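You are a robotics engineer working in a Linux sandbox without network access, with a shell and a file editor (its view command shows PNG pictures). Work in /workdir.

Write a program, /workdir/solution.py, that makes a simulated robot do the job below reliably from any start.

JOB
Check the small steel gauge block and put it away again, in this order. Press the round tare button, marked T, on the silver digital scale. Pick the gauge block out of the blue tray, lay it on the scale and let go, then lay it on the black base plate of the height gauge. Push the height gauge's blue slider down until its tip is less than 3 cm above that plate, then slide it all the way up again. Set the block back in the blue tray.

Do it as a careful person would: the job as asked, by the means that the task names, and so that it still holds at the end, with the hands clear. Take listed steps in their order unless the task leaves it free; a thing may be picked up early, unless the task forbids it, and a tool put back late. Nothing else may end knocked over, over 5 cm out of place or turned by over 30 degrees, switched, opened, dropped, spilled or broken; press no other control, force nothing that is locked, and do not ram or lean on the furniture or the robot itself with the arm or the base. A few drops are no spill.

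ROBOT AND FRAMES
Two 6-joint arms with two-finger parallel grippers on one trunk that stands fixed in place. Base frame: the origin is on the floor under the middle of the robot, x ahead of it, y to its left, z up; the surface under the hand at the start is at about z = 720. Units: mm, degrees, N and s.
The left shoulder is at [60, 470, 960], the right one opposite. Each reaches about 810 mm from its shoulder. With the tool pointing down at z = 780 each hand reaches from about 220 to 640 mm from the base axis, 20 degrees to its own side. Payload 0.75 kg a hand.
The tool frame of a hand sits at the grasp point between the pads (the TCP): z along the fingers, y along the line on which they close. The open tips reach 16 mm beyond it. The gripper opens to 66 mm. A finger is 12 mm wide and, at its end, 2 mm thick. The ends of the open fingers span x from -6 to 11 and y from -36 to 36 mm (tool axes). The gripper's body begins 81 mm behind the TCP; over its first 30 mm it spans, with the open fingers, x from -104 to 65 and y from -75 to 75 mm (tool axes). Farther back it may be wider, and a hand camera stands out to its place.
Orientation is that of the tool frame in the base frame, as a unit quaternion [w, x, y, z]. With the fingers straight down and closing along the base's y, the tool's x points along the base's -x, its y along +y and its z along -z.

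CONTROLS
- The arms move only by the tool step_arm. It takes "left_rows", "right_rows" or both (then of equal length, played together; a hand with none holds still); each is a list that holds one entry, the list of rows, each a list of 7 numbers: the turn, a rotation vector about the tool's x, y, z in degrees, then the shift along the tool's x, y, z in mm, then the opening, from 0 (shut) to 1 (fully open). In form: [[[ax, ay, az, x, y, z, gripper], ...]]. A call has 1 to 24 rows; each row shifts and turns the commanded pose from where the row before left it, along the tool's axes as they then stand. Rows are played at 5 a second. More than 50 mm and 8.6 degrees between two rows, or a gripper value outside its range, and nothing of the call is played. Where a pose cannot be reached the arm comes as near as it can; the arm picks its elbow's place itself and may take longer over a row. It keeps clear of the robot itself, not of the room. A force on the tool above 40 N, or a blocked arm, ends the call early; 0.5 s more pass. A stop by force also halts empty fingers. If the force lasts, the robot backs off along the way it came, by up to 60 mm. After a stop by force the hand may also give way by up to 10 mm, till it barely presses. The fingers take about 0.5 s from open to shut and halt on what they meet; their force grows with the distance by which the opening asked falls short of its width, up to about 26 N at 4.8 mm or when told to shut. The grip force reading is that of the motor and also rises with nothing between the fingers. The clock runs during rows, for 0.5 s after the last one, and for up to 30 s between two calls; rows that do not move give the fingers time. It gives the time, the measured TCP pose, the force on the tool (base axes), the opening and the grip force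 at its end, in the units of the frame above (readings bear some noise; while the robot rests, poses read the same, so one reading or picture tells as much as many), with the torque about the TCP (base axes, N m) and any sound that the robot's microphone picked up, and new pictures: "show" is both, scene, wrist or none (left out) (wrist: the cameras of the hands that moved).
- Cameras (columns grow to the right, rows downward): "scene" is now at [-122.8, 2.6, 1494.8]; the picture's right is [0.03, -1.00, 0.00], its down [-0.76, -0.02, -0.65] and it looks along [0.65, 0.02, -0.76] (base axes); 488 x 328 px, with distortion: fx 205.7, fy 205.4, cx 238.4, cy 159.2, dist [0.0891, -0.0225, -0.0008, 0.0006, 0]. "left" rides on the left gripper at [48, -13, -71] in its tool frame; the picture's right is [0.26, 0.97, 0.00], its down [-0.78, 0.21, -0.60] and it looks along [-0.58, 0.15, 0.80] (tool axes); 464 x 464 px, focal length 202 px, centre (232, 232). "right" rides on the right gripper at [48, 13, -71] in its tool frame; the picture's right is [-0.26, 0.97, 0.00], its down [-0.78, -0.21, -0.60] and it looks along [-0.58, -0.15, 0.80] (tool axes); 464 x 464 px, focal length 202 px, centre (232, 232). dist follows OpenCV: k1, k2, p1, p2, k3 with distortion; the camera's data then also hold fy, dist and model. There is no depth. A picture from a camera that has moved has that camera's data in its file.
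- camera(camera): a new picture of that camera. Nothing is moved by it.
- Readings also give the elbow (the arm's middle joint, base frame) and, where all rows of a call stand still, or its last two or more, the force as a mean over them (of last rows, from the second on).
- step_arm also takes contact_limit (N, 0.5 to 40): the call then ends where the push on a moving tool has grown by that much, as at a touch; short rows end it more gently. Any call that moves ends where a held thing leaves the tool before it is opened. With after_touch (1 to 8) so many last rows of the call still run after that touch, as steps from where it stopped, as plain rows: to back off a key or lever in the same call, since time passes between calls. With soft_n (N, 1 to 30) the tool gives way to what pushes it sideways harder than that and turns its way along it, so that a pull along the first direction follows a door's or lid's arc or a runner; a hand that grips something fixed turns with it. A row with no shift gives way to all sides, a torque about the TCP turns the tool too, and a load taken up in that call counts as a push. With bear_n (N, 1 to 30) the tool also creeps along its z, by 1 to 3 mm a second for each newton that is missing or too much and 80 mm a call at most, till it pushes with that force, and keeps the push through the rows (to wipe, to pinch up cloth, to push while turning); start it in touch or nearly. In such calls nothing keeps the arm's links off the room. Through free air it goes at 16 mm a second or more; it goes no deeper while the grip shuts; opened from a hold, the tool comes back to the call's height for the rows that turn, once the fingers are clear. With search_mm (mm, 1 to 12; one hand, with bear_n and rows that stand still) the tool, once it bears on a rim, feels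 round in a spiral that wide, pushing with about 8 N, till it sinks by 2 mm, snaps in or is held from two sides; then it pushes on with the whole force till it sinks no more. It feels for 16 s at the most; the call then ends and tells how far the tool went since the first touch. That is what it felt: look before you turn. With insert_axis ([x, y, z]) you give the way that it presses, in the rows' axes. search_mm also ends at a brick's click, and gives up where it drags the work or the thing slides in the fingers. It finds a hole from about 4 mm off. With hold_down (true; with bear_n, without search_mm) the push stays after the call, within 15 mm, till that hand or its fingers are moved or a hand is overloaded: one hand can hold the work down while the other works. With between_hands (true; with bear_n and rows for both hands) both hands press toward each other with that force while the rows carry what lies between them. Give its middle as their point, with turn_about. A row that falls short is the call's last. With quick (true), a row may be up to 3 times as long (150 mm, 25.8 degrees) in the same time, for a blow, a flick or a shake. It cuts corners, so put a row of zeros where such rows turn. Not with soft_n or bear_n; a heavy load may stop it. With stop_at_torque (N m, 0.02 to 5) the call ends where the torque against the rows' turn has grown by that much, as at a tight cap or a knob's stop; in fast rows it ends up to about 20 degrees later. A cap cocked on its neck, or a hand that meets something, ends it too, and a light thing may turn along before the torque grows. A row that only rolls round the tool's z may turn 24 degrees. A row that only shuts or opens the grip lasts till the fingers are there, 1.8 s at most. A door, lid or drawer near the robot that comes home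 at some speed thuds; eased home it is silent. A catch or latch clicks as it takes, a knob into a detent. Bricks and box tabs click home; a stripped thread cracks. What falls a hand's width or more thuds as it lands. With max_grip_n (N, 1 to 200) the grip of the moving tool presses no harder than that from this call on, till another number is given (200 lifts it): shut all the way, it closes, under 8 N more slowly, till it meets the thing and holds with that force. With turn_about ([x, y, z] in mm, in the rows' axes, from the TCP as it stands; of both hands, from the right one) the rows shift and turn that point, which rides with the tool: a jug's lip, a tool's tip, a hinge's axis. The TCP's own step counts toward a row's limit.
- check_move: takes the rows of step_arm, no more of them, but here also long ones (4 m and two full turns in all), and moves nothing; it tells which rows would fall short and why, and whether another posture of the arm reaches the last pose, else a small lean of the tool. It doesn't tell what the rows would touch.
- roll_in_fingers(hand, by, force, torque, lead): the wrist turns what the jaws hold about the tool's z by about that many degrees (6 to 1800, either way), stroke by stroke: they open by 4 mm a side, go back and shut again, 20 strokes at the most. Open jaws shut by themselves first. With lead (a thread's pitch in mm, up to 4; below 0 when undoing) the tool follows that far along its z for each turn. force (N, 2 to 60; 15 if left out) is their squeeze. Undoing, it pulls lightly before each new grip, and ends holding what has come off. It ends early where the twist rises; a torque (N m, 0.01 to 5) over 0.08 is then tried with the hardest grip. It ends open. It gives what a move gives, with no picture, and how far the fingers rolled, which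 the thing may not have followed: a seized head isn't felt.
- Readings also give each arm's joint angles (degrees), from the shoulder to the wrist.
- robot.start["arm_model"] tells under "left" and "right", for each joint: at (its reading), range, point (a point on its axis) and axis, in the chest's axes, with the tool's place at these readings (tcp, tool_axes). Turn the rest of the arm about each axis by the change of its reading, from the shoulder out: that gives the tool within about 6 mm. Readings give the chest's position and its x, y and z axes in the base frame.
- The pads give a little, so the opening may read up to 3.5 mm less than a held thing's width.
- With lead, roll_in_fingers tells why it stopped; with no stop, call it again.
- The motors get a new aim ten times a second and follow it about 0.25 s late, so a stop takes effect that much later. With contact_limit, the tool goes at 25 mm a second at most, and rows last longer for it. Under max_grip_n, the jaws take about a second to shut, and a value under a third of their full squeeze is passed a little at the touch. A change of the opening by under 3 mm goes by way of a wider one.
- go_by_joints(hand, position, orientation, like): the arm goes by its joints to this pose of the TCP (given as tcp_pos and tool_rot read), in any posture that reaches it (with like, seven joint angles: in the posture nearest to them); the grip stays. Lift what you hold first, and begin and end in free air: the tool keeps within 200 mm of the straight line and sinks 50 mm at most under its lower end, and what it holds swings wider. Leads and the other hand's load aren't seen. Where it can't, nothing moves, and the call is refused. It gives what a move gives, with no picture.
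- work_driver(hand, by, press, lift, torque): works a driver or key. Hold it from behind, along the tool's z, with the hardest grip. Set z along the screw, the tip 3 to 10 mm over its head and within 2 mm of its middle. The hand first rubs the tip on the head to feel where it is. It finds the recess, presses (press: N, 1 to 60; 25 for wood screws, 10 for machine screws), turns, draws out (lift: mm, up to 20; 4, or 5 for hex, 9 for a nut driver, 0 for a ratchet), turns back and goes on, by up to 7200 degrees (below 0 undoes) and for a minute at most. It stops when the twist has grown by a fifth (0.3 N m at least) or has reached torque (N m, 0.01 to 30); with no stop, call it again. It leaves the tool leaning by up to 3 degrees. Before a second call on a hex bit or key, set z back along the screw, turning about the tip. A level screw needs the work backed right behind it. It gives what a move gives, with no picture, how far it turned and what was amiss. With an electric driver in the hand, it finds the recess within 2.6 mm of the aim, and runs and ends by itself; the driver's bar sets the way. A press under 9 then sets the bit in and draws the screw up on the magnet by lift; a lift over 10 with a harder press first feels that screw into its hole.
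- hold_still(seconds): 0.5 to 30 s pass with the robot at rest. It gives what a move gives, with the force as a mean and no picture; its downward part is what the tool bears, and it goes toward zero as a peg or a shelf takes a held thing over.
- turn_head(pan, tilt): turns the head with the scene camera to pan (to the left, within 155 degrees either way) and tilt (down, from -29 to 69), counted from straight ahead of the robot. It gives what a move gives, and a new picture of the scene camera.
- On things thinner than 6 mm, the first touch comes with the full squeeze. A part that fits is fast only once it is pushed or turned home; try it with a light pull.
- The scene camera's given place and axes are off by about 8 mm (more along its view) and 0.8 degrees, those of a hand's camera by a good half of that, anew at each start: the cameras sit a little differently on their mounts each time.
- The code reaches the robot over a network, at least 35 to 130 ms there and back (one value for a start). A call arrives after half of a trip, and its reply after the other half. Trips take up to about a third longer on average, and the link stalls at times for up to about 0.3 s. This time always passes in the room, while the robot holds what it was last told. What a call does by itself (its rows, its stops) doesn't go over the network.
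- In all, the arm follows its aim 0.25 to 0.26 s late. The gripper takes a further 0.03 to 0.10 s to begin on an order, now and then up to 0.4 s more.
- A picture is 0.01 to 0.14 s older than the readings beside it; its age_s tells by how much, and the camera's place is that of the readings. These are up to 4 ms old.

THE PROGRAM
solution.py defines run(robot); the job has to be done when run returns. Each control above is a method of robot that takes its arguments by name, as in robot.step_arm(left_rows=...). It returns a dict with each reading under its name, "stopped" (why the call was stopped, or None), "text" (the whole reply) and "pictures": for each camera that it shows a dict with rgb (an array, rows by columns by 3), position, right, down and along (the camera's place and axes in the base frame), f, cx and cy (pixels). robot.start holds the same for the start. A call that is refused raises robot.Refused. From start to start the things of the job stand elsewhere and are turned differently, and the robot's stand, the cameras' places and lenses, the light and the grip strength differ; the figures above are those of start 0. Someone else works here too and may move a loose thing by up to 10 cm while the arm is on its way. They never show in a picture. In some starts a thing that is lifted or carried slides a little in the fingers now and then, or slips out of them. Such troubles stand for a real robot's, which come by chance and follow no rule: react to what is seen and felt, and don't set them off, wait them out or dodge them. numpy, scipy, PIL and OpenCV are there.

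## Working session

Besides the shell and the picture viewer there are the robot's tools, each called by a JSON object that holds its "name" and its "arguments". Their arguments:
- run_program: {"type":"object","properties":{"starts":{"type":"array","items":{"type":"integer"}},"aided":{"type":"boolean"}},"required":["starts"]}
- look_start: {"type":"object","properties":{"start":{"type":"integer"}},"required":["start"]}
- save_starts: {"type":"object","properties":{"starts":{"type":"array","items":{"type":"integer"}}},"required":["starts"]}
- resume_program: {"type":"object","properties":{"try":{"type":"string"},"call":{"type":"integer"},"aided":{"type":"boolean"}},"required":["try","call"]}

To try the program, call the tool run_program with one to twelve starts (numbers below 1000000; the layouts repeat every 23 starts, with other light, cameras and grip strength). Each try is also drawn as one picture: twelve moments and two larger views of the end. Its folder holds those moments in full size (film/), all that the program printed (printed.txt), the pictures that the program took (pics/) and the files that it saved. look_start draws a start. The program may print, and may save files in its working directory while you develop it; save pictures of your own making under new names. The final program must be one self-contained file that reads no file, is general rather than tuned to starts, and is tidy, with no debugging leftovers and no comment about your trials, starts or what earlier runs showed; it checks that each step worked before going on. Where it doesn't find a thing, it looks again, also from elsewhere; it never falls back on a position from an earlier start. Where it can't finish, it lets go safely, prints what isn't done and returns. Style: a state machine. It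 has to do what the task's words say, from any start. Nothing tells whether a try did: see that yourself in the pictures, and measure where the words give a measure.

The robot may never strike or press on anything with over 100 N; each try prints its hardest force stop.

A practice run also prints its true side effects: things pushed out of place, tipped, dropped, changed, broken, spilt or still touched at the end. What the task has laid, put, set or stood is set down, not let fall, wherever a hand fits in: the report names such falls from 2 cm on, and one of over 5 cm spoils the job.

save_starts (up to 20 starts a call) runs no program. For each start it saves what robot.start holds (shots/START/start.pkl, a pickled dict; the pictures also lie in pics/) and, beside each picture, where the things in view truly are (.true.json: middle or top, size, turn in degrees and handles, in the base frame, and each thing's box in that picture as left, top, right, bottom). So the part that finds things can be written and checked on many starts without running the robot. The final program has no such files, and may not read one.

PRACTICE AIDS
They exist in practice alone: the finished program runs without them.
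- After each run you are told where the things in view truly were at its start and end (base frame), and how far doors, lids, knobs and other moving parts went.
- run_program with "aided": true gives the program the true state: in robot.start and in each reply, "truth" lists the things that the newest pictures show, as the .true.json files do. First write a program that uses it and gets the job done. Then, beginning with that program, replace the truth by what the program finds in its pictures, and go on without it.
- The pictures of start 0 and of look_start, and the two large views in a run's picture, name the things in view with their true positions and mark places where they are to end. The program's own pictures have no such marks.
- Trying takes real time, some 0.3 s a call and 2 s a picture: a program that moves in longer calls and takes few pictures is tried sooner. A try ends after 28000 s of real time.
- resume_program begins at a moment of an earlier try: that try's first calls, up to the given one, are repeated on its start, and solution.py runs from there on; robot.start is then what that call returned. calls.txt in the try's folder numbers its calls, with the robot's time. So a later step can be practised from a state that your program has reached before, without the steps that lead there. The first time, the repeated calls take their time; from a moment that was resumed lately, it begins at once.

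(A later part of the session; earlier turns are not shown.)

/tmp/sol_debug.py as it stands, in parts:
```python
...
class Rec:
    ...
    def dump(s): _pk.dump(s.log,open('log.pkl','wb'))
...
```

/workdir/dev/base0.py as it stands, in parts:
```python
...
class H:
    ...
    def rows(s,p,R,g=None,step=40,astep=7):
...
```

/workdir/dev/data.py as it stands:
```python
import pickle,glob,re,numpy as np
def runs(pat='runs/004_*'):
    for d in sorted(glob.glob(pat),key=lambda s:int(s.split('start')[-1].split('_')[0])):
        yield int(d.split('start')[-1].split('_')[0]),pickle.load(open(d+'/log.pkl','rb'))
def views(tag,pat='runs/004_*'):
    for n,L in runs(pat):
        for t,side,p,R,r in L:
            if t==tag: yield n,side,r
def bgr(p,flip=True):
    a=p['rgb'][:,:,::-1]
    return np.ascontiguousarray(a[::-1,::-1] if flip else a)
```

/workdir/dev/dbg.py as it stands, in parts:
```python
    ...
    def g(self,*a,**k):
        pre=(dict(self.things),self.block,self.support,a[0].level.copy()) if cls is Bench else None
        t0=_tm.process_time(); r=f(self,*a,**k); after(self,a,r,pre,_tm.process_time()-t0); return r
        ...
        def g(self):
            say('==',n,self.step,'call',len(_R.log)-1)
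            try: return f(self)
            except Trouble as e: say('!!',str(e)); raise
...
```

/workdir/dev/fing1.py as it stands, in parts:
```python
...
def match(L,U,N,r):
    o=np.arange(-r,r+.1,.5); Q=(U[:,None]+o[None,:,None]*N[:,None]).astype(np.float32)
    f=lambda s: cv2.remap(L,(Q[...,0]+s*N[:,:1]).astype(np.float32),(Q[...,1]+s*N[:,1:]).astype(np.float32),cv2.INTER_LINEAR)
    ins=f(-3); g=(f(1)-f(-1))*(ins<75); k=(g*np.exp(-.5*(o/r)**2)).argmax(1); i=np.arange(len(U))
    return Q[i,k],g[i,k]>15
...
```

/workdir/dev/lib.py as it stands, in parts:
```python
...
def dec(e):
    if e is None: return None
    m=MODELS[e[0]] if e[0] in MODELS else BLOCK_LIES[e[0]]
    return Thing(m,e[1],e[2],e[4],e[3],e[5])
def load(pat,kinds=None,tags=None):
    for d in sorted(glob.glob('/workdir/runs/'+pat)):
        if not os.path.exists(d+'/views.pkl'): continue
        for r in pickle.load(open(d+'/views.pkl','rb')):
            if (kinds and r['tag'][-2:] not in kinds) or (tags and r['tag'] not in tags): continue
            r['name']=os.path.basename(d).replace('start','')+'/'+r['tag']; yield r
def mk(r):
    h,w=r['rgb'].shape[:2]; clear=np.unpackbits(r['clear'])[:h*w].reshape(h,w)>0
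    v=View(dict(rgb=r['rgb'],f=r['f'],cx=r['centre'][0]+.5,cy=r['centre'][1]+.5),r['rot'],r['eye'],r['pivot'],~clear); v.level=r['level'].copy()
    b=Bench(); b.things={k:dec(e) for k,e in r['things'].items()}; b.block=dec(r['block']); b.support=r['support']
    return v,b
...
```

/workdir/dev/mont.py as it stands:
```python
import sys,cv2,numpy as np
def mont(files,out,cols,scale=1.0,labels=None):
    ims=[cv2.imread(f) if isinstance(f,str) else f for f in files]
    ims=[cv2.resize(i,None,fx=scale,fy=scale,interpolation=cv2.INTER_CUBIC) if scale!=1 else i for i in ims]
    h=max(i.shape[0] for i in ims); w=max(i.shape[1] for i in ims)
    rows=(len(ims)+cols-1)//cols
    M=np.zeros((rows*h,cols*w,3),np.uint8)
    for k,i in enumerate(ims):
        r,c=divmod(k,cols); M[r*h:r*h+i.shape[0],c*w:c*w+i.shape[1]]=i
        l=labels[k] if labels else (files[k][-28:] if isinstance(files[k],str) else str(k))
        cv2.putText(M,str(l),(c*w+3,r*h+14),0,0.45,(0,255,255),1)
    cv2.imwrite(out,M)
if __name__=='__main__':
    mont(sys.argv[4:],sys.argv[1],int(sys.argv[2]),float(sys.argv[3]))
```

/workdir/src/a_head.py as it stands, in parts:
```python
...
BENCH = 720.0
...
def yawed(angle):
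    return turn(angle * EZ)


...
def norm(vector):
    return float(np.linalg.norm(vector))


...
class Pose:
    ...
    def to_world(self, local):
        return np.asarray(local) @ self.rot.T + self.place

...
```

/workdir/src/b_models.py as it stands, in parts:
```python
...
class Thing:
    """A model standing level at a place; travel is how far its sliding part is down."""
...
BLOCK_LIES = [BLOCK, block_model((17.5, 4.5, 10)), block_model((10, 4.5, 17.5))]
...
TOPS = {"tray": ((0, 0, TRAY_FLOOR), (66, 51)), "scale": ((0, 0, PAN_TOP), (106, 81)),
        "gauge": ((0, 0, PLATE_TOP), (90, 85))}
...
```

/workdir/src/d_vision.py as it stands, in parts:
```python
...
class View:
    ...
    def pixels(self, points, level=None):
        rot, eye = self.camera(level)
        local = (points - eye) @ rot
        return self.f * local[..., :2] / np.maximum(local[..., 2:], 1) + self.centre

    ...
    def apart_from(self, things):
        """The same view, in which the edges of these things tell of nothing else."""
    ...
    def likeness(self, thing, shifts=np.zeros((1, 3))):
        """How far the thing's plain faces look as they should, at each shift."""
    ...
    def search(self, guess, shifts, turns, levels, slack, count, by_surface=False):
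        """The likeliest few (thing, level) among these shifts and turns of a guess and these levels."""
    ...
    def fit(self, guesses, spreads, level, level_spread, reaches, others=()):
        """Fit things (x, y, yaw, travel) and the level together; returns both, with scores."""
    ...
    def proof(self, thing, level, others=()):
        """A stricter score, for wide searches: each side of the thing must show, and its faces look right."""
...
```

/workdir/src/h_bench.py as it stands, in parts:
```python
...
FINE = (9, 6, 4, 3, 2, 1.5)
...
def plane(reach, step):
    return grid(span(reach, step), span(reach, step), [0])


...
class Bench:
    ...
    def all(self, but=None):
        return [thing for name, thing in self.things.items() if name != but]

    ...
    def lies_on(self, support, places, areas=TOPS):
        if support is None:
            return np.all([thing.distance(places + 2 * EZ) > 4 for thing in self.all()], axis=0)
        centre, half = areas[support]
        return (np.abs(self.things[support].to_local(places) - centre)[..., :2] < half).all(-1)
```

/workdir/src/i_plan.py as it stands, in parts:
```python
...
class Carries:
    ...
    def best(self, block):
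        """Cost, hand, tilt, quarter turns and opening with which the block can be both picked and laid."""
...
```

View /workdir/v/m.jpg

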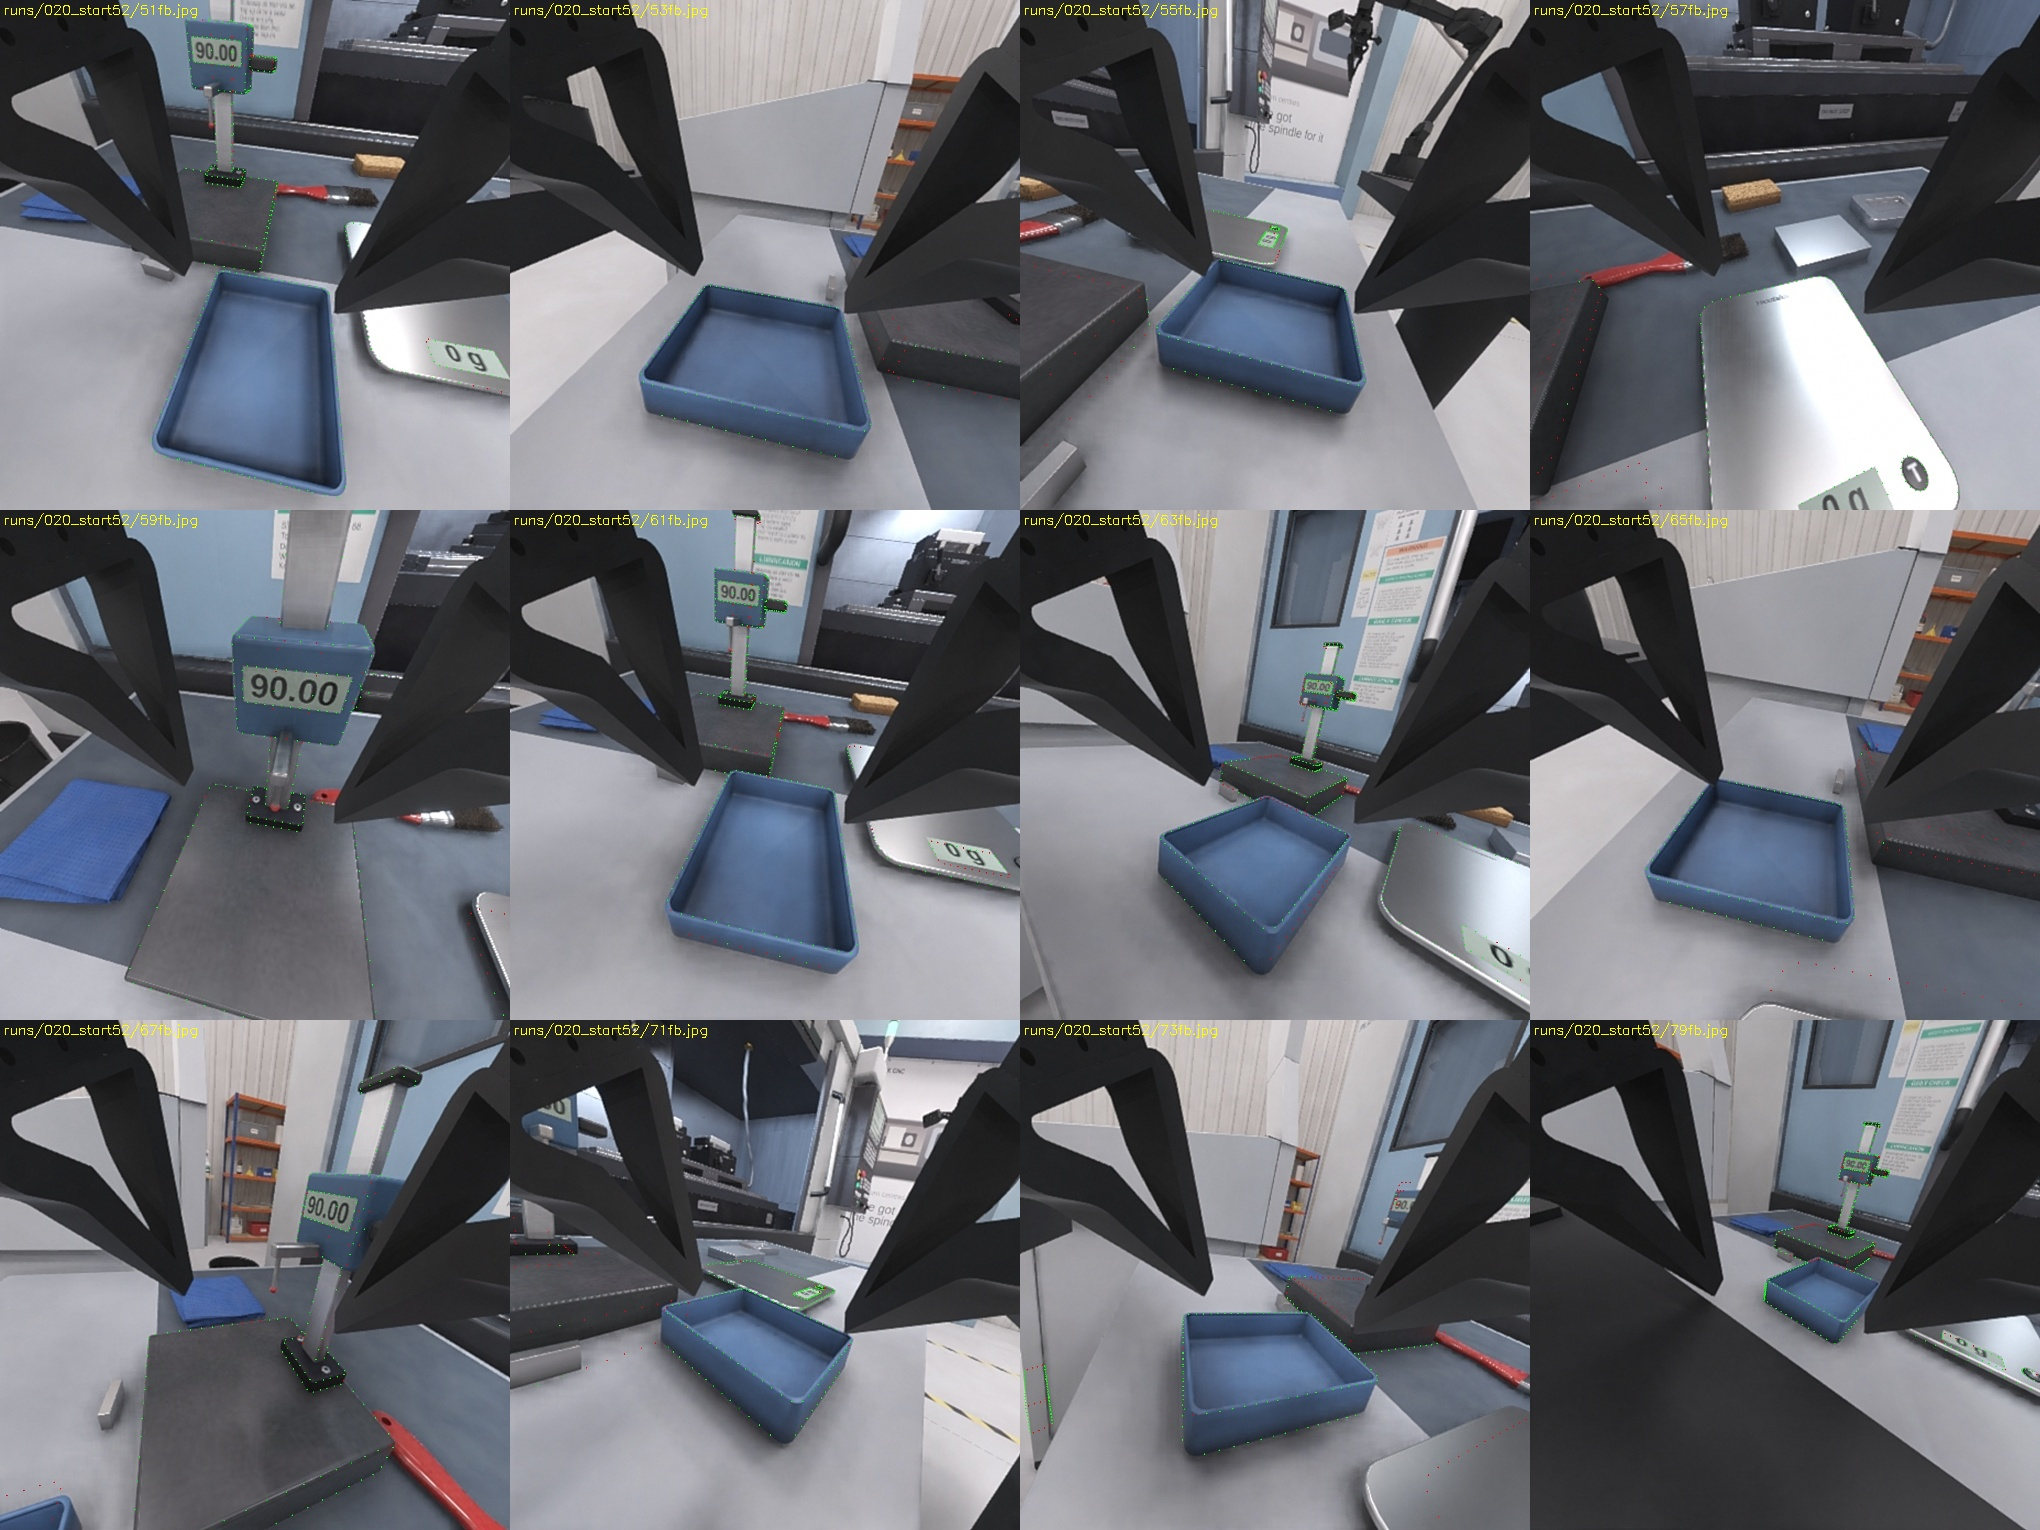

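```bash
cd /workdir; cat dev/lib.py; cat dev/t8.py; ls runs/020_start52/pics | head; ls runs/020_start52/film; grep -n "turn_head" runs/020_start52/calls.txt
```

```text
import sys,glob,os; sys.path.insert(0,'/workdir/dev'); os.chdir('/workdir')
for f in sorted(glob.glob('/workdir/src/*.py')): exec(compile(open(f).read(),f,'exec'))
from data import *
from mont import mont
import time
def draw(v,things,level=None,s=2,flip=True):
    im=cv2.resize(np.ascontiguousarray(v.rgb[:,:,::-1]),None,fx=s,fy=s,interpolation=cv2.INTER_CUBIC)
    m=cv2.resize((~v.clear).astype(np.uint8),None,fx=s,fy=s,interpolation=0)>0; im[m,2]=np.minimum(im[m,2],215)+40
    for t in things:
        i,n,to,f=v.matches(t,level,[o for o in things if o is not t],1.0)
        for u,ff in zip(v.pixels(t.to_world(t.edge_places()[i]),level),f): cv2.circle(im,tuple(np.rint((u+.5)*s-.5).astype(int)),1,(0,255,0) if ff>.3 else (0,0,255),-1)
    return np.ascontiguousarray(im[::-1,::-1]) if flip else im
def truths(r):
    b=[t for t in r['truth'] if t['name']=='gauge block'][0]; yaw=b['yaw']+90; c=np.array(b['centre']); R=yawed(yaw)
    return {k:Thing(m,*(c+R@v)[:2],yaw) for k,m,v in(('tray',TRAY,(0,0,0)),('scale',SCALE,(120,-180,0)),('gauge',GAUGE,(195,100,0)))}
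def dec(e):
    if e is None: return None
    m=MODELS[e[0]] if e[0] in MODELS else BLOCK_LIES[e[0]]
    return Thing(m,e[1],e[2],e[4],e[3],e[5])
def load(pat,kinds=None,tags=None):
    for d in sorted(glob.glob('/workdir/runs/'+pat)):
        if not os.path.exists(d+'/views.pkl'): continue
        for r in pickle.load(open(d+'/views.pkl','rb')):
            if (kinds and r['tag'][-2:] not in kinds) or (tags and r['tag'] not in tags): continue
            r['name']=os.path.basename(d).replace('start','')+'/'+r['tag']; yield r
def mk(r):
    h,w=r['rgb'].shape[:2]; clear=np.unpackbits(r['clear'])[:h*w].reshape(h,w)>0
    v=View(dict(rgb=r['rgb'],f=r['f'],cx=r['centre'][0]+.5,cy=r['centre'][1]+.5),r['rot'],r['eye'],r['pivot'],~clear); v.level=r['level'].copy()
    b=Bench(); b.things={k:dec(e) for k,e in r['things'].items()}; b.block=dec(r['block']); b.support=r['support']
    return v,b
def sheet(ims,cols,out='/workdir/v/m.jpg',names=None):
    ims=[i.copy() for i in ims]
    for i,n in zip(ims,names or []): cv2.putText(i,n,(3,14),0,0.5,(0,255,255),1)
    H=max(i.shape[0] for i in ims);W=max(i.shape[1] for i in ims)
    ims=[np.pad(i,((0,H-i.shape[0]),(0,W-i.shape[1]),(0,0))) for i in ims]
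    while len(ims)%cols: ims.append(np.zeros_like(ims[0]))
    cv2.imwrite(out,np.vstack([np.hstack(ims[i:i+cols]) for i in range(0,len(ims),cols)]))
from lib import *
last=None
part=int(sys.argv[1]); i=0
for r in load(sys.argv[2],['fb','tr']):
    key=(r['name'].split('/')[0],r['call'])
    if key==last: continue
    last=key
    if r['tag'][-2:]=='tr' and r['args'][0][0] in MODELS: continue
    if r['support'] not in sys.argv[3:]: continue
    if r['name'][:6] in('013_0/','013_2/') and int(r['tag'][:2])>22: continue
    i+=1
    if i%2!=part: continue
    v,b=mk(r); t=b.block
    c=t.place if t else [a for a in r['args'] if isinstance(a,np.ndarray)][0]
    t0=time.time(); ok=b.find_block(v,c); f=b.block
    print(r['name'],r['support'],t and (t.place[:2].round().tolist(),round(t.yaw)),'->',ok and (b.support,BLOCK_LIES.index(f.model),round(float(f.score),2),round(float(f.evidence),2),round(float(v.likeness(f)[0]),2),f.place[:2].round().tolist(),round(f.yaw)),round(time.time()-t0),flush=True)
000_left.json
000_left.png
000_right.json
000_right.png
000_scene.json
000_scene.png
002_left.json
002_left.png
005_right.json
005_right.png
00_0s.png
01_43s.png
02_77s.png
03_123s.png
04_154s.png
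05_202s.png
06_271s.png
07_338s.png
08_419s.png
09_585s.png
10_773s.png
11_919s.png
5:5 12.4 s turn_head
```

```bash
cd /workdir; ls runs/020_start52/pics | grep scene; python - <<'EOF'
import cv2,numpy as np
a=cv2.imread('runs/020_start52/pics/006_scene.png'); b=cv2.imread('runs/020_start52/film/11_919s.png')
print(None if a is None else a.shape,b.shape)
EOF
cat > dev/t11.py <<'EOF'
from lib import *
for r in load('020_start52',['fb']):
    if int(r['tag'][:2])<51: continue
    v,b=mk(r); g=b.things['gauge']
    loc=yawed(0)@(np.array([476,452,720.])-np.array([595,421,720.]))
    p=g.to_world(loc)
    rest=v.apart_from(b.all())
    guess=Thing(BLOCK_LIES[1],p[0],p[1],0)
    out=[]
    for gs,lv in rest.search(guess,plane(30,3),np.arange(0,180,10),[rest.level],2,6,by_surface=True):
        (k,),lv=rest.fit([gs],[(5,5,8,0)],lv,(0,0,2),FINE[2:],b.all())
        out.append((round(float(rest.proof(k,lv,b.all())),2),round(float(k.score),2),round(float(k.evidence),2),round(k.seen,2),round(float(rest.likeness(k)[0]),2),(k.place-p)[:2].round().tolist(),round(k.yaw)))
    print(r['tag'],round(norm(p-v.eye)),max(out,default=None))
EOF
cd dev; OMP_NUM_THREADS=1 python t11.py
```

```text
000_scene.json
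000_scene.png
006_scene.json
006_scene.png
(328, 488, 3) (400, 640, 3)
51fb 291 (0.2, 0.25, 0.04, 0.6, 1.0, [-16.0, -12.0], 81)
53fb 328 (0.4, 0.42, 0.18, 0.75, 1.0, [-14.0, 1.0], 87)
55fb 178 (0.46, 0.59, 0.14, 0.31, 1.0, [10.0, -10.0], 87)
57fb 367 None
59fb 262 (0.16, 0.37, 0.04, 0.12, 1.0, [23.0, -11.0], 92)
61fb 300 (0.07, 0.14, -0.03, 0.53, 0.67, [-28.0, -16.0], 65)
63fb 359 (0.21, 0.58, 0.19, 0.45, 0.47, [5.0, 15.0], 89)
65fb 348 (0.44, 0.43, 0.19, 0.75, 1.0, [-10.0, -25.0], 88)
67fb 274 (0.46, 0.47, 0.22, 0.75, 1.0, [-1.0, 1.0], 87)
69fb 443 (0.37, 0.43, 0.13, 0.5, 1.0, [-4.0, -5.0], 84)
71fb 198 (0.31, 0.33, 0.07, 0.45, 1.0, [30.0, -7.0], 87)
73fb 352 (0.37, 0.44, 0.17, 0.66, 0.87, [-5.0, 15.0], 68)
75fb 238 None
77fb 367 (0.22, 0.35, 0.07, 0.38, 0.75, [16.0, 33.0], 59)
79fb 460 (0.14, 0.46, 0.14, 0.46, 0.44, [6.0, 22.0], 80)
81fb 249 (0.21, 0.34, 0.1, 0.57, 0.94, [17.0, -33.0], 108)
83fb 307 (0.35, 0.66, 0.22, 0.42, 0.66, [-6.0, -1.0], 85)
85fb 215 (0.43, 0.63, 0.2, 0.4, 0.86, [6.0, -8.0], 93)
87fb 274 (0.58, 0.58, 0.31, 0.75, 1.0, [-21.0, -2.0], 87)
89fb 317 (0.48, 0.53, 0.24, 0.66, 1.0, [-19.0, 2.0], 85)
91fb 285 (0.52, 0.73, 0.39, 0.67, 0.72, [4.0, 4.0], 87)
93fb 339 (0.61, 0.59, 0.32, 0.75, 1.0, [-30.0, -1.0], 86)
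95fb 444 (0.21, 0.34, 0.08, 0.46, 0.94, [22.0, -10.0], 99)
```

```bash
cd /workdir; python dev/mont.py /workdir/v/m.jpg 2 1.5 runs/020_start52/pics/006_scene.png runs/020_start52/film/11_919s.png
```

```text
(no output)
```

View /workdir/v/m.jpg

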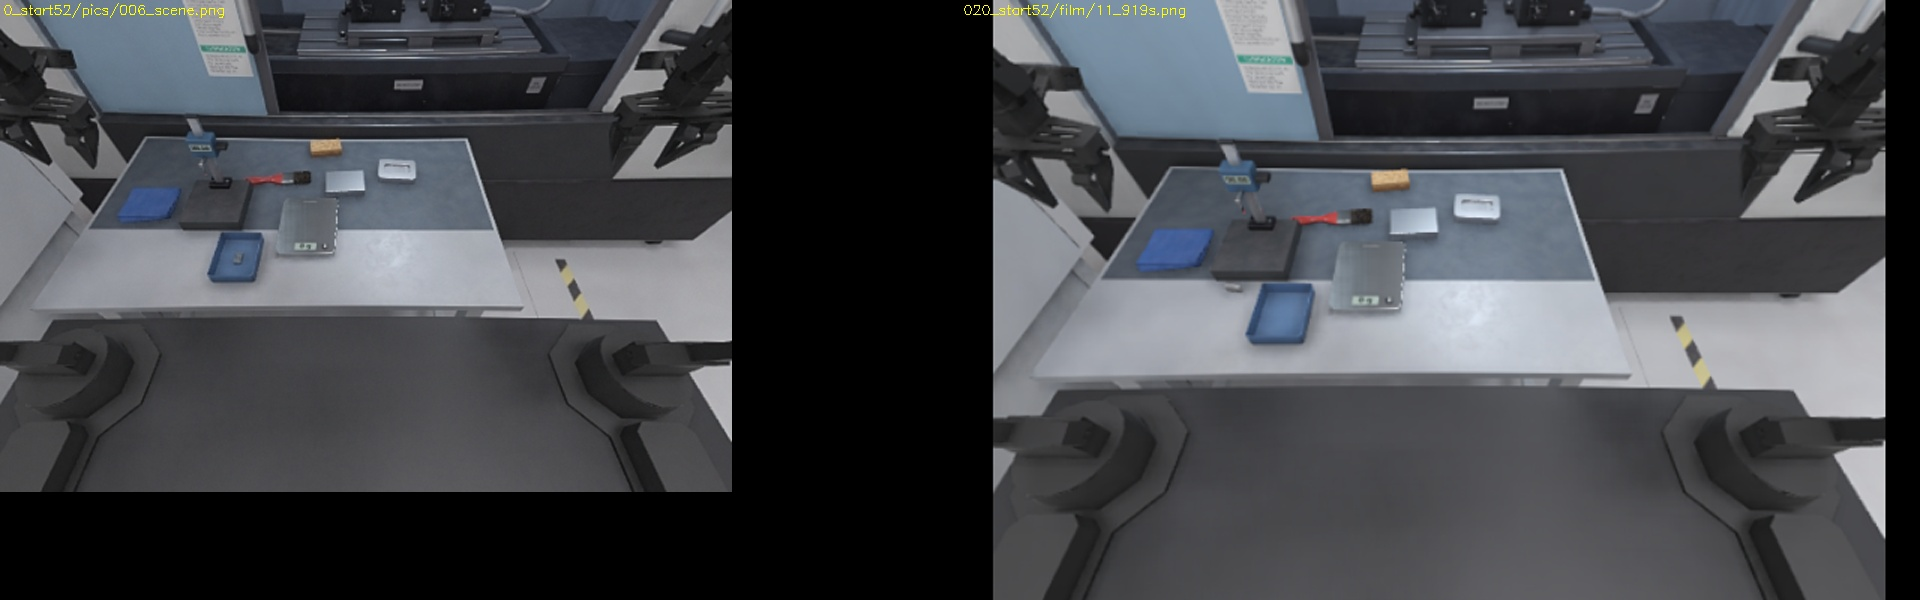

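```bash
cd /workdir; for s in 52 59 54 48; do echo "--- $s"; awk '/== slide_down/{p=1} /== pick 6/{p=0} p' runs/020_start$s/trace.txt | awk '/plan_fork/{print} /== slide_up/{q=1} q' | cut -c1-175 | head -32; done
```

```text
--- 52
  plan_fork left Fork(bearing=50, tilt=70, roll=90) 1.8s
== slide_up 5 call 136
   #137 l 349.2 0 [650.9, 382.4, 831.3] miss  F [0.4, -1.9, 2.2] w 30.3 1.1 j 58.6
   #138 l 350.4 2 [650.3, 383.6, 833.2] miss [-2.0, 1.2, -12.7] F [-8.2, 4.6, -2.0] w 29.8 0.1 j 58.6
   #139 l 351.6 2 [649.9, 384.8, 835.8] miss [-2.4, 2.4, -10.1] F [2.9, 0.2, -8.3] w 29.8 0.1 j 58.6
   #140 l 352.8 2 [650.7, 384.5, 838.8] miss [-1.6, 2.1, -7.1] F [2.1, 0.0, -11.5] w 30.3 1.2 j 58.3
   #141 l 353.8 1 [650.6, 384.3, 839.1] miss [-1.7, 1.9, -6.8] F [24.9, -12.1, -18.5] w 30.8 2.3 j 58.2
   #142 l 354.8 1 [650.8, 384.1, 839.3] miss [-1.5, 1.7, -6.6] F [19.8, -8.2, -20.7] w 31.1 2.6 j 58.2
   #143 l 356.3 1 [650.7, 383.1, 841.2] miss [-1.6, 0.7, -4.7] F [-5.0, 1.2, -0.6] w 32.2 1.3 j 57.9 stopped in row 2 (left hand): the force on the tool passed its limit at 40
!! the left arm was stopped: stopped in row 2 (left hand): the force on the tool passed its limit at 40 N (the readings are from after the stop); the commanded pose is now the
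== recover 5 call 143
   #144 l 357.9 0 [650.5, 381.9, 841.2] miss  F [-8.4, 5.0, 2.1] w 65.7 0.0 j 58.0
   #145 l 358.9 1 [649.8, 380.1, 841.1] miss [1.2, 3.1, -3.9] F [10.6, -4.8, -2.9] w 65.7 0.0 j 57.9
   #146 l 360.1 2 [642.0, 371.2, 839.7] miss [-2.3, 0.4, -8.1] F [16.8, -9.2, -8.0] w 65.7 0.1 j 57.9
   #147 l 361.3 2 [639.3, 364.0, 846.5] miss [-0.2, 0.1, -4.3] F [18.9, -9.3, -9.8] w 65.7 0.1 j 57.0
   #148 l 362.5 2 [632.2, 354.6, 854.3] miss [-0.8, -0.0, -0.6] F [20.4, -9.2, -9.7] w 65.7 0.0 j 55.5
   #149 l 363.9 3 [619.9, 337.2, 862.3] miss [-0.3, 1.1, -0.8] F [10.6, -4.6, -9.4] w 65.7 0.0 j 54.6
== slide_up 5 call 149
  plan_fork left Fork(bearing=50, tilt=70, roll=90) 1.8s
  plan_fork left Fork(bearing=50, tilt=70, roll=90) 1.8s
   #150 l 366.9 2 [582.3, 282.9, 887.2] miss [-0.3, 0.8, 0.1] F [1.1, 0.3, -9.1] w 65.7 0.1 j 52.2
   #151 l 367.8 0 [582.4, 282.8, 887.7] miss  F [1.3, 0.2, -8.9] w 65.7 0.0 j 52.1
  41sv OK gauge 0.56 0.58 [581.9, 445.7, 720.0] 5.42 75.79 lv [2.5, -1.3, 11.6]  2.1s
   #152 l 370.8 0 [582.3, 282.5, 891.8] miss  F [2.7, -1.8, -8.0] w 65.7 0.0 j 52.0
  42sl OK gauge 0.55 0.58 [581.0, 444.6, 720.0] 4.95 76.43 lv [2.3, -1.2, 11.2]  1.7s
   #153 l 374.0 3 [614.9, 337.8, 872.8] miss [1.0, -4.5, 13.6] F [8.6, -7.1, -0.5] w 50.1 0.1 j 52.1
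   #154 l 375.0 1 [615.0, 341.7, 866.1] miss [1.1, -0.6, 6.9] F [-13.0, 7.4, 5.3] w 50.1 0.0 j 52.9
   #155 l 376.0 1 [614.5, 342.5, 858.7] miss [0.6, 0.2, -0.5] F [-15.9, 10.3, 6.3] w 50.1 0.2 j 53.8
   #156 l 376.8 0 [614.6, 342.5, 858.7] miss  F [-14.3, 9.9, 4.8] w 50.1 0.0 j 53.8
  43sl OK gauge 0.58 0.53 [584.1, 441.8, 720.0] 5.08 77.47 lv [2.9, -1.2, 7.2]  1.9s
   #157 l 379.9 1 [629.1, 357.3, 849.4] miss [-1.0, -0.9, -0.5] F [-16.0, 9.1, 6.0] w 50.1 0.1 j 55.4
   #158 l 380.7 0 [629.3, 357.2, 849.4] miss  F [-16.1, 7.7, 6.2] w 50.1 0.1 j 55.4
--- 59
  plan_fork left Fork(bearing=60, tilt=70, roll=90) 2.4s
== slide_up 5 call 106
   #107 l 237.2 0 [610.6, 370.1, 832.9] miss  F [-2.4, 1.1, 3.7] w 30.2 0.3 j 57.1
   #108 l 238.4 2 [609.0, 371.8, 834.3] miss [-2.6, -0.3, -12.1] F [-3.8, 2.9, -1.9] w 29.9 0.1 j 57.1
   #109 l 239.6 2 [609.8, 373.0, 836.7] miss [-1.8, 0.9, -9.7] F [-4.1, 3.0, -7.0] w 29.9 0.1 j 57.1
   #110 l 240.8 2 [610.4, 373.0, 840.7] miss [-1.2, 0.9, -5.7] F [18.3, -11.2, -14.3] w 30.4 2.4 j 56.6
   #111 l 242.4 4 [609.7, 371.2, 854.7] miss [-1.7, -0.7, -5.3] F [17.7, -12.3, -15.9] w 30.7 2.4 j 56.5
   #112 l 244.0 4 [610.5, 370.1, 874.0] miss [-0.9, -1.6, 0.1] F [-2.2, -1.5, -13.2] w 30.7 3.7 j 56.4
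   #113 l 245.4 3 [611.7, 370.6, 889.4] miss [0.4, -1.1, 1.6] F [-3.1, -0.9, -11.0] w 30.7 4.0 j 56.4
   #114 l 246.8 3 [612.7, 370.3, 903.5] miss [1.4, -1.3, 1.8] F [15.4, -13.1, -14.1] w 30.6 2.7 j 56.3
   #115 l 248.2 3 [611.9, 370.2, 915.5] miss [0.6, -1.4, -0.1] F [20.1, -14.2, -15.6] w 30.6 2.4 j 56.2
   #116 l 249.2 1 [611.4, 370.4, 918.4] miss [0.1, -1.2, -1.9] F [6.5, -4.2, -13.7] w 31.7 5.8 j 56.2
   #117 l 250.2 1 [611.3, 370.5, 918.6] miss [-0.1, 0.1, 6.2] F [2.9, -5.1, -11.3] w 31.7 6.1 j 56.2
   #118 l 251.2 1 [611.3, 370.5, 918.6] miss [0.0, 0.0, 6.0] F [-3.3, -0.8, -7.2] w 31.6 5.2 j 56.2
   #119 l 252.2 1 [611.2, 370.6, 918.5] miss [-0.1, 0.1, 5.9] F [-10.2, 3.3, -2.0] w 31.4 5.0 j 56.2
   #120 l 253.8 0 [611.7, 373.1, 922.5] miss  F [-8.1, 3.5, -0.1] w 66.1 0.0 j 56.2
   #121 l 255.0 2 [610.2, 371.0, 918.7] miss [2.3, 5.5, 9.1] F [-18.5, 12.6, 6.4] w 66.1 0.0 j 56.9
   #122 l 256.4 3 [604.2, 359.3, 909.4] miss [0.1, 0.7, 0.4] F [-15.2, 11.1, 6.2] w 66.1 0.1 j 58.0
   #123 l 257.6 2 [599.9, 351.0, 909.0] miss [0.2, 0.3, 0.6] F [-16.6, 14.3, 6.0] w 66.1 0.1 j 58.1
   #124 l 258.8 2 [594.2, 339.5, 908.0] miss [0.3, -0.8, 0.5] F [-10.2, 9.3, 6.9] w 66.1 0.1 j 58.3
   #125 l 260.2 3 [581.9, 319.4, 904.6] miss [-0.4, 0.1, -1.2] F [-17.3, 14.1, 7.3] w 66.1 0.0 j 59.3
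   #126 l 261.0 0 [582.1, 319.3, 904.5] miss  F [-15.9, 13.8, 7.5] w 66.1 0.1 j 59.4
  30sl OK gauge 0.59 0.46 [544.9, 430.1, 720.0] 1.72 3.31 lv [-2.9, -0.1, -5.5]  2.3s
--- 54
  plan_fork left Fork(bearing=20, tilt=70, roll=90) 1.2s
== slide_up 5 call 109
   #110 l 245.8 0 [603.6, 120.9, 832.6] miss  F [-1.3, -1.2, 3.5] w 30.0 0.0 j 62.9
   #111 l 246.9 2 [603.6, 121.2, 832.8] miss [-0.6, 2.9, -8.0] F [-7.0, 8.5, 2.9] w 30.0 0.1 j 62.9
   #112 l 248.1 2 [604.4, 119.1, 841.6] miss [0.2, 0.8, 0.8] F [-14.0, 17.6, 2.4] w 30.2 0.7 j 63.0
   #113 l 249.6 3 [603.1, 118.2, 852.5] miss [-0.9, -0.0, -3.2] F [-4.1, 4.1, -0.1] w 31.0 2.6 j 63.0
   #114 l 251.2 4 [602.4, 116.4, 869.4] miss [-1.4, -1.8, -1.1] F [-3.3, 2.3, 0.2] w 31.0 3.4 j 63.1
   #115 l 252.6 3 [601.9, 115.2, 885.3] miss [-1.8, -2.9, -0.2] F [1.6, -5.7, -2.7] w 30.9 2.8 j 63.1
   #116 l 254.0 3 [600.9, 114.4, 898.2] miss [-2.8, -3.7, -2.2] F [-2.8, -1.5, -1.9] w 30.9 2.8 j 63.1
   #117 l 255.4 3 [601.8, 115.0, 913.2] miss [-1.9, -3.1, -2.2] F [-5.8, 0.5, -2.4] w 30.8 2.5 j 63.2
   #118 l 256.6 2 [604.0, 118.2, 918.8] miss [0.3, 0.1, -1.4] F [-17.0, 14.3, -1.4] w 31.4 3.8 j 63.2
   #119 l 257.6 1 [603.8, 118.3, 919.1] miss [0.0, 0.2, -3.9] F [-14.1, 13.1, -2.2] w 31.7 4.9 j 63.2
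   #120 l 258.6 1 [603.9, 118.4, 918.9] miss [0.1, 0.1, 5.8] F [-18.6, 17.2, 1.9] w 30.9 3.6 j 63.5
   #121 l 259.6 1 [604.5, 119.1, 918.3] miss [0.6, 0.7, 5.4] F [-19.6, 16.9, 3.7] w 30.6 2.5 j 64.1
   #122 l 261.2 0 [607.7, 123.1, 922.1] miss  F [-10.2, 10.8, 3.9] w 65.7 0.0 j 64.1
   #123 l 262.6 3 [601.2, 119.6, 918.5] miss [3.9, 4.0, 8.2] F [5.0, -5.9, 0.8] w 65.7 0.1 j 64.1
   #124 l 264.0 3 [591.0, 111.8, 910.9] miss [1.2, -1.0, 1.5] F [2.0, -1.4, 4.5] w 65.7 0.0 j 64.0
   #125 l 265.2 2 [581.1, 110.5, 901.6] miss [-0.4, 0.9, -6.9] F [7.8, -9.2, -1.0] w 65.7 0.0 j 64.0
   #126 l 266.4 2 [570.4, 104.8, 900.8] miss [0.0, -0.5, -6.4] F [10.4, -12.4, -4.9] w 65.7 0.0 j 64.0
   #127 l 268.0 4 [548.0, 98.5, 893.1] miss [-0.1, 1.8, -11.5] F [14.3, -19.8, -12.3] w 65.7 0.0 j 63.2
   #128 l 268.8 0 [547.9, 98.5, 893.2] miss  F [14.6, -18.6, -12.2] w 65.7 0.1 j 63.2
  30sl OK gauge 0.52 0.42 [546.9, 176.5, 720.0] -0.88 -0.18 lv [-1.3, 3.2, -2.7]  2.8s
--- 48
  plan_fork left Fork(bearing=30, tilt=70, roll=90) 1.7s
== slide_up 5 call 107
   #108 l 244.1 0 [670.3, 238.1, 835.3] miss  F [-8.6, 5.7, 4.7] w 29.9 0.0 j 61.4
   #109 l 245.5 2 [666.4, 240.9, 826.6] miss [-2.5, 1.3, -16.9] F [17.7, -13.7, -7.6] w 30.1 0.8 j 61.4
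   #110 l 247.0 3 [666.5, 239.3, 834.7] miss [-2.4, -0.3, -8.8] F [20.5, -15.7, -12.3] w 30.0 0.1 j 60.0
   #111 l 248.2 2 [666.2, 239.5, 834.9] miss [-2.7, -0.1, -8.6] F [-1.2, 1.8, -9.7] w 30.7 1.7 j 60.0
   #112 l 249.4 2 [666.4, 239.3, 835.5] miss [-2.5, -0.3, -8.0] F [5.1, -7.2, -14.4] w 30.7 3.6 j 60.0
   #113 l 250.7 2 [666.7, 239.1, 836.3] miss [-2.2, -0.5, -7.2] F [-0.5, -2.3, -15.0] w 31.0 3.6 j 59.9
   #114 l 251.7 1 [668.1, 239.2, 840.8] miss [-0.8, -0.4, -2.7] F [-1.9, -2.1, -16.4] w 31.0 3.2 j 59.9
   #115 l 253.2 3 [669.2, 237.3, 861.5] miss [0.6, -2.1, 4.0] F [18.5, -20.4, -19.0] w 31.0 3.0 j 59.8
   #116 l 254.4 2 [670.7, 237.3, 873.6] miss [2.2, -2.0, 1.7] F [20.8, -19.0, -19.0] w 31.0 3.1 j 59.7
   #117 l 255.9 3 [668.8, 241.1, 887.4] miss [0.4, 1.8, 1.1] F [25.8, -20.7, -20.7] w 30.6 2.7 j 59.6
   #118 l 257.3 3 [667.9, 240.6, 898.0] miss [-0.5, 1.3, -2.8] F [22.2, -18.7, -19.9] w 30.7 2.9 j 59.6
   #119 l 258.8 3 [667.0, 239.9, 912.9] miss [-1.4, 0.6, -2.3] F [2.0, -3.2, -15.5] w 30.7 2.7 j 59.5
   #120 l 260.0 2 [667.9, 239.7, 918.4] miss [-0.5, 0.4, -1.6] F [-6.6, 1.2, -16.1] w 31.6 4.9 j 59.5
   #121 l 261.1 1 [667.9, 239.8, 918.7] miss [0.0, 0.1, 6.3] F [-10.7, 3.7, -11.4] w 31.8 6.2 j 59.4
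   #122 l 262.1 1 [668.2, 239.9, 918.9] miss [0.3, 0.1, 6.2] F [-30.8, 16.6, -5.0] w 32.2 8.5 j 59.5
   #123 l 263.2 1 [668.1, 240.1, 918.7] miss [-0.1, 0.2, 5.8] F [-24.9, 14.9, -2.8] w 32.0 6.4 j 59.6
   #124 l 264.8 0 [671.3, 240.6, 929.3] miss  F [-4.1, 2.5, -4.1] w 65.8 0.0 j 59.6
   #125 l 266.3 3 [666.9, 238.5, 925.3] miss [4.6, 2.4, 15.7] F [9.4, -6.5, -1.4] w 65.8 0.0 j 59.5
   #126 l 267.7 3 [655.3, 231.9, 911.9] miss [0.1, -0.5, 3.1] F [6.9, -3.9, -1.7] w 65.8 0.0 j 59.5
   #127 l 268.9 2 [647.4, 228.8, 905.7] miss [0.1, 0.5, -2.1] F [8.7, -5.3, -1.1] w 65.8 0.1 j 59.5
   #128 l 270.2 2 [636.1, 221.5, 899.0] miss [-0.6, -1.3, -7.5] F [13.3, -9.2, -6.6] w 65.8 0.1 j 59.5
   #129 l 271.6 3 [615.2, 213.6, 896.6] miss [-0.3, 1.9, -7.4] F [14.8, -12.1, -11.1] w 65.8 0.1 j 58.1
   #130 l 272.4 0 [615.1, 213.6, 896.7] miss  F [13.1, -9.4, -9.9] w 65.8 0.1 j 58.0
  30sl OK gauge 0.58 0.44 [614.6, 299.8, 720.0] -0.85 -0.72 lv [-3.8, 0.2, 2.5]  2.4s
```

```bash
cd /workdir; python - <<'EOF'
import glob,re
for d in sorted(glob.glob('runs/01[4-7]_*')+glob.glob('runs/020_*')):
    T=open(d+'/trace.txt').read().split('\n')
    out=[];st='';last=None
    for l in T:
        if l.startswith('=='):
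            if st=='slide_up' and last: out.append(last)
            st=l.split()[1]; last=None
        m=re.match(r'\s+\d+sl OK gauge (\S+) (\S+) \[.*?\] (\S+) (\S+)',l)
        if m: last=m[4]
    print(d[5:].replace('start',''),*out,end=' | ')
EOF
```

```text
014_0 0.93 | 014_14 -0.91 | 014_2 0.74 | 014_20 -3.87 | 014_5 0.73 | 014_7 0.75 | 015_0 0.61 | 015_1 0.14 | 015_10 -0.48 | 015_11 0.62 | 015_12 -0.35 | 015_3 -0.34 | 015_4 -0.55 | 015_6 -0.1 | 015_8 -1.3 | 015_9 0.6 | 016_13 0.39 | 016_15 -0.27 | 016_16 0.36 | 016_17 -1.58 | 016_18 | 016_19 0.9 | 016_21 | 016_22 -0.66 | 016_3 | 016_9 -2.06 | 017_18 | 017_21 -0.03 | 017_3 -0.82 | 017_40 0.06 | 017_41 -0.98 | 017_42 0.01 | 017_43 -0.78 | 017_44 -0.34 | 017_45 0.23 | 017_46 0.66 | 017_47 -0.1 | 017_9 -1.92 | 020_48 -0.72 | 020_49 -0.47 | 020_50 -0.5 | 020_51 0.92 | 020_52 -0.43 | 020_53 -0.51 | 020_54 -0.18 | 020_55 0.84 | 020_56 -0.43 | 020_57 0.36 | 020_58 -0.74 | 020_59 3.31 | 
```

```bash
cd /workdir; awk '/== slide_up/{q=1} q' runs/017_start47/trace.txt | cut -c1-150 | head -14; python - <<'EOF'
import glob,re,numpy as np
for d in sorted(glob.glob('runs/01[5-7]_*')+glob.glob('runs/020_*')):
    T=open(d+'/trace.txt').read().split('\n')
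    st='';k=0;best=(0,)
    for l in T:
        if l.startswith('=='): st=l.split()[1];k=0
        m=re.search(r'#(\d+) . (\S+) .*F \[(.*?)\]',l)
        if m:
            k+=1;F=np.linalg.norm(eval(m[3]))
            if F>best[0]: best=(round(F),st,k,m[1])
    if best[0]>=30: print(d[5:].replace('start',''),*best,end=' | ')
EOF
```

```text
== slide_up 5 call 104
   #105 l 226.7 0 [548.9, 121.1, 833.9] miss  F [2.7, -1.3, 1.7] w 30.1 0.3 j 59.9
   #106 l 227.9 2 [544.2, 125.2, 826.4] miss [-2.2, 2.1, -18.1] F [14.8, -18.7, -11.1] w 30.1 0.4 j 59.8
   #107 l 229.3 3 [544.2, 124.3, 835.9] miss [-2.2, 1.2, -8.6] F [12.6, -15.2, -11.9] w 30.1 1.1 j 58.6
   #108 l 230.4 2 [543.8, 124.4, 836.4] miss [-2.6, 1.3, -8.1] F [17.3, -22.5, -18.3] w 30.8 1.8 j 58.2
   #109 l 231.6 2 [544.1, 124.0, 837.5] miss [-2.3, 0.9, -7.0] F [4.4, -5.9, -17.0] w 30.9 3.1 j 58.2
   #110 l 232.6 1 [544.0, 124.4, 838.6] miss [-2.4, 1.3, -5.9] F [2.7, -7.2, -18.2] w 31.1 3.7 j 58.1
   #111 l 234.2 4 [546.2, 123.1, 857.3] miss [-0.0, 0.1, -1.3] F [1.5, -5.1, -18.1] w 31.1 3.2 j 58.0
   #112 l 235.6 3 [546.4, 121.8, 875.4] miss [0.3, -1.1, 2.6] F [16.3, -27.8, -22.4] w 30.9 2.9 j 58.0
   #113 l 236.8 2 [546.8, 121.4, 888.6] miss [0.8, -1.4, 1.5] F [11.0, -18.9, -19.7] w 30.9 2.9 j 58.0
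   #114 l 238.2 3 [545.8, 121.2, 902.0] miss [-0.1, -1.6, 0.7] F [13.1, -19.5, -19.6] w 30.9 3.0 j 57.9
   #115 l 239.8 3 [545.3, 121.4, 914.6] miss [-0.7, -1.4, -1.0] F [-3.2, 6.2, 0.3] w 30.1 0.2 j 57.9 stopped in row 4 (left hand): the force on the to
!! the left arm was stopped: stopped in row 4 (left hand): the force on the tool passed its limit at 40 N (the readings are from after the stop); the 
== recover 5 call 115
015_0 30 lay 4 41 | 015_1 31 slide_up 4 113 | 015_11 31 lay 4 48 | 015_12 30 lay 1 38 | 015_3 36 seek_block 9 188 | 015_8 35 lay 4 39 | 016_13 34 slide_up 5 131 | 016_15 33 lay 4 46 | 016_16 38 pick 9 139 | 016_17 35 lay 4 40 | 016_18 34 lay 11 53 | 016_9 30 lay 4 41 | 017_18 35 lay 16 51 | 017_40 34 lay 4 40 | 017_41 31 lay 4 47 | 017_47 39 slide_up 8 112 | 017_9 31 lay 4 39 | 020_48 39 slide_up 10 117 | 020_52 33 slide_up 5 141 | 020_53 35 pick 12 152 | 020_54 32 pick 14 72 | 020_55 30 lay 4 42 | 020_57 30 pick 15 70 | 020_58 31 check 2 55 | 
```

```bash
cd /workdir/dev; cat > t12.py <<'EOF'
from lib import *
part=int(sys.argv[1]); i=0; out=[]
for pat in ('017_*','019_*','020_*'):
  prev=None
  for r in load(pat,['fb','sv']):
    was=prev; prev=r
    if r['tag'][-2:]!='fb' or not was or was['call']!=r['call'] or r['result'] is None: continue
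    if r['name'].startswith('020_52') and int(r['tag'][:2])>50: continue
    i+=1
    if i%4!=part: continue
    v,b=mk(r); true=dec(r['result']); rest=v.apart_from(b.all()); c=true.place; rows=[]
    for support, model in itertools.product([*b.things, None], BLOCK_LIES):
        guess = Thing(model, c[0], c[1], 0, BENCH + (TOPS[support][0][2] if support else 0))
        shifts = plane(180, 3); shifts = shifts[b.lies_on(support, guess.place + shifts)]
        if not len(shifts): continue
        for g, level in rest.search(guess, shifts, np.arange(0, 180, 10), [rest.level], 2, 6, by_surface=True):
            (k,), level = rest.fit([g], [(5, 5, 8, 0)], level, (0, 0, 2), FINE[2:], b.all())
            px=norm(v.pixels(k.place)-v.pixels(c))*norm(c-v.eye)/v.f
            rows.append(dict(proof=float(rest.proof(k,level,b.all())),score=float(k.score),ev=float(k.evidence),seen=k.seen,sup=support,m=BLOCK_LIES.index(model),off=norm(k.place-c),px=px,dist=norm(k.place-v.eye),enc=(BLOCK_LIES.index(model),*k.place,k.yaw,0)))
    out.append((r['name'],rows)); pickle.dump(out,open(f'/tmp/fp{part}.pkl','wb'))
EOF
(OMP_NUM_THREADS=1 timeout 560 python t12.py 0 & OMP_NUM_THREADS=1 timeout 560 python t12.py 1; wait); ls -la /tmp/fp*.pkl
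```

```text
-rw-r--r-- 1 agent agent 518166 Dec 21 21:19 /tmp/fp0.pkl
-rw-r--r-- 1 agent agent 525680 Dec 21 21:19 /tmp/fp1.pkl
```

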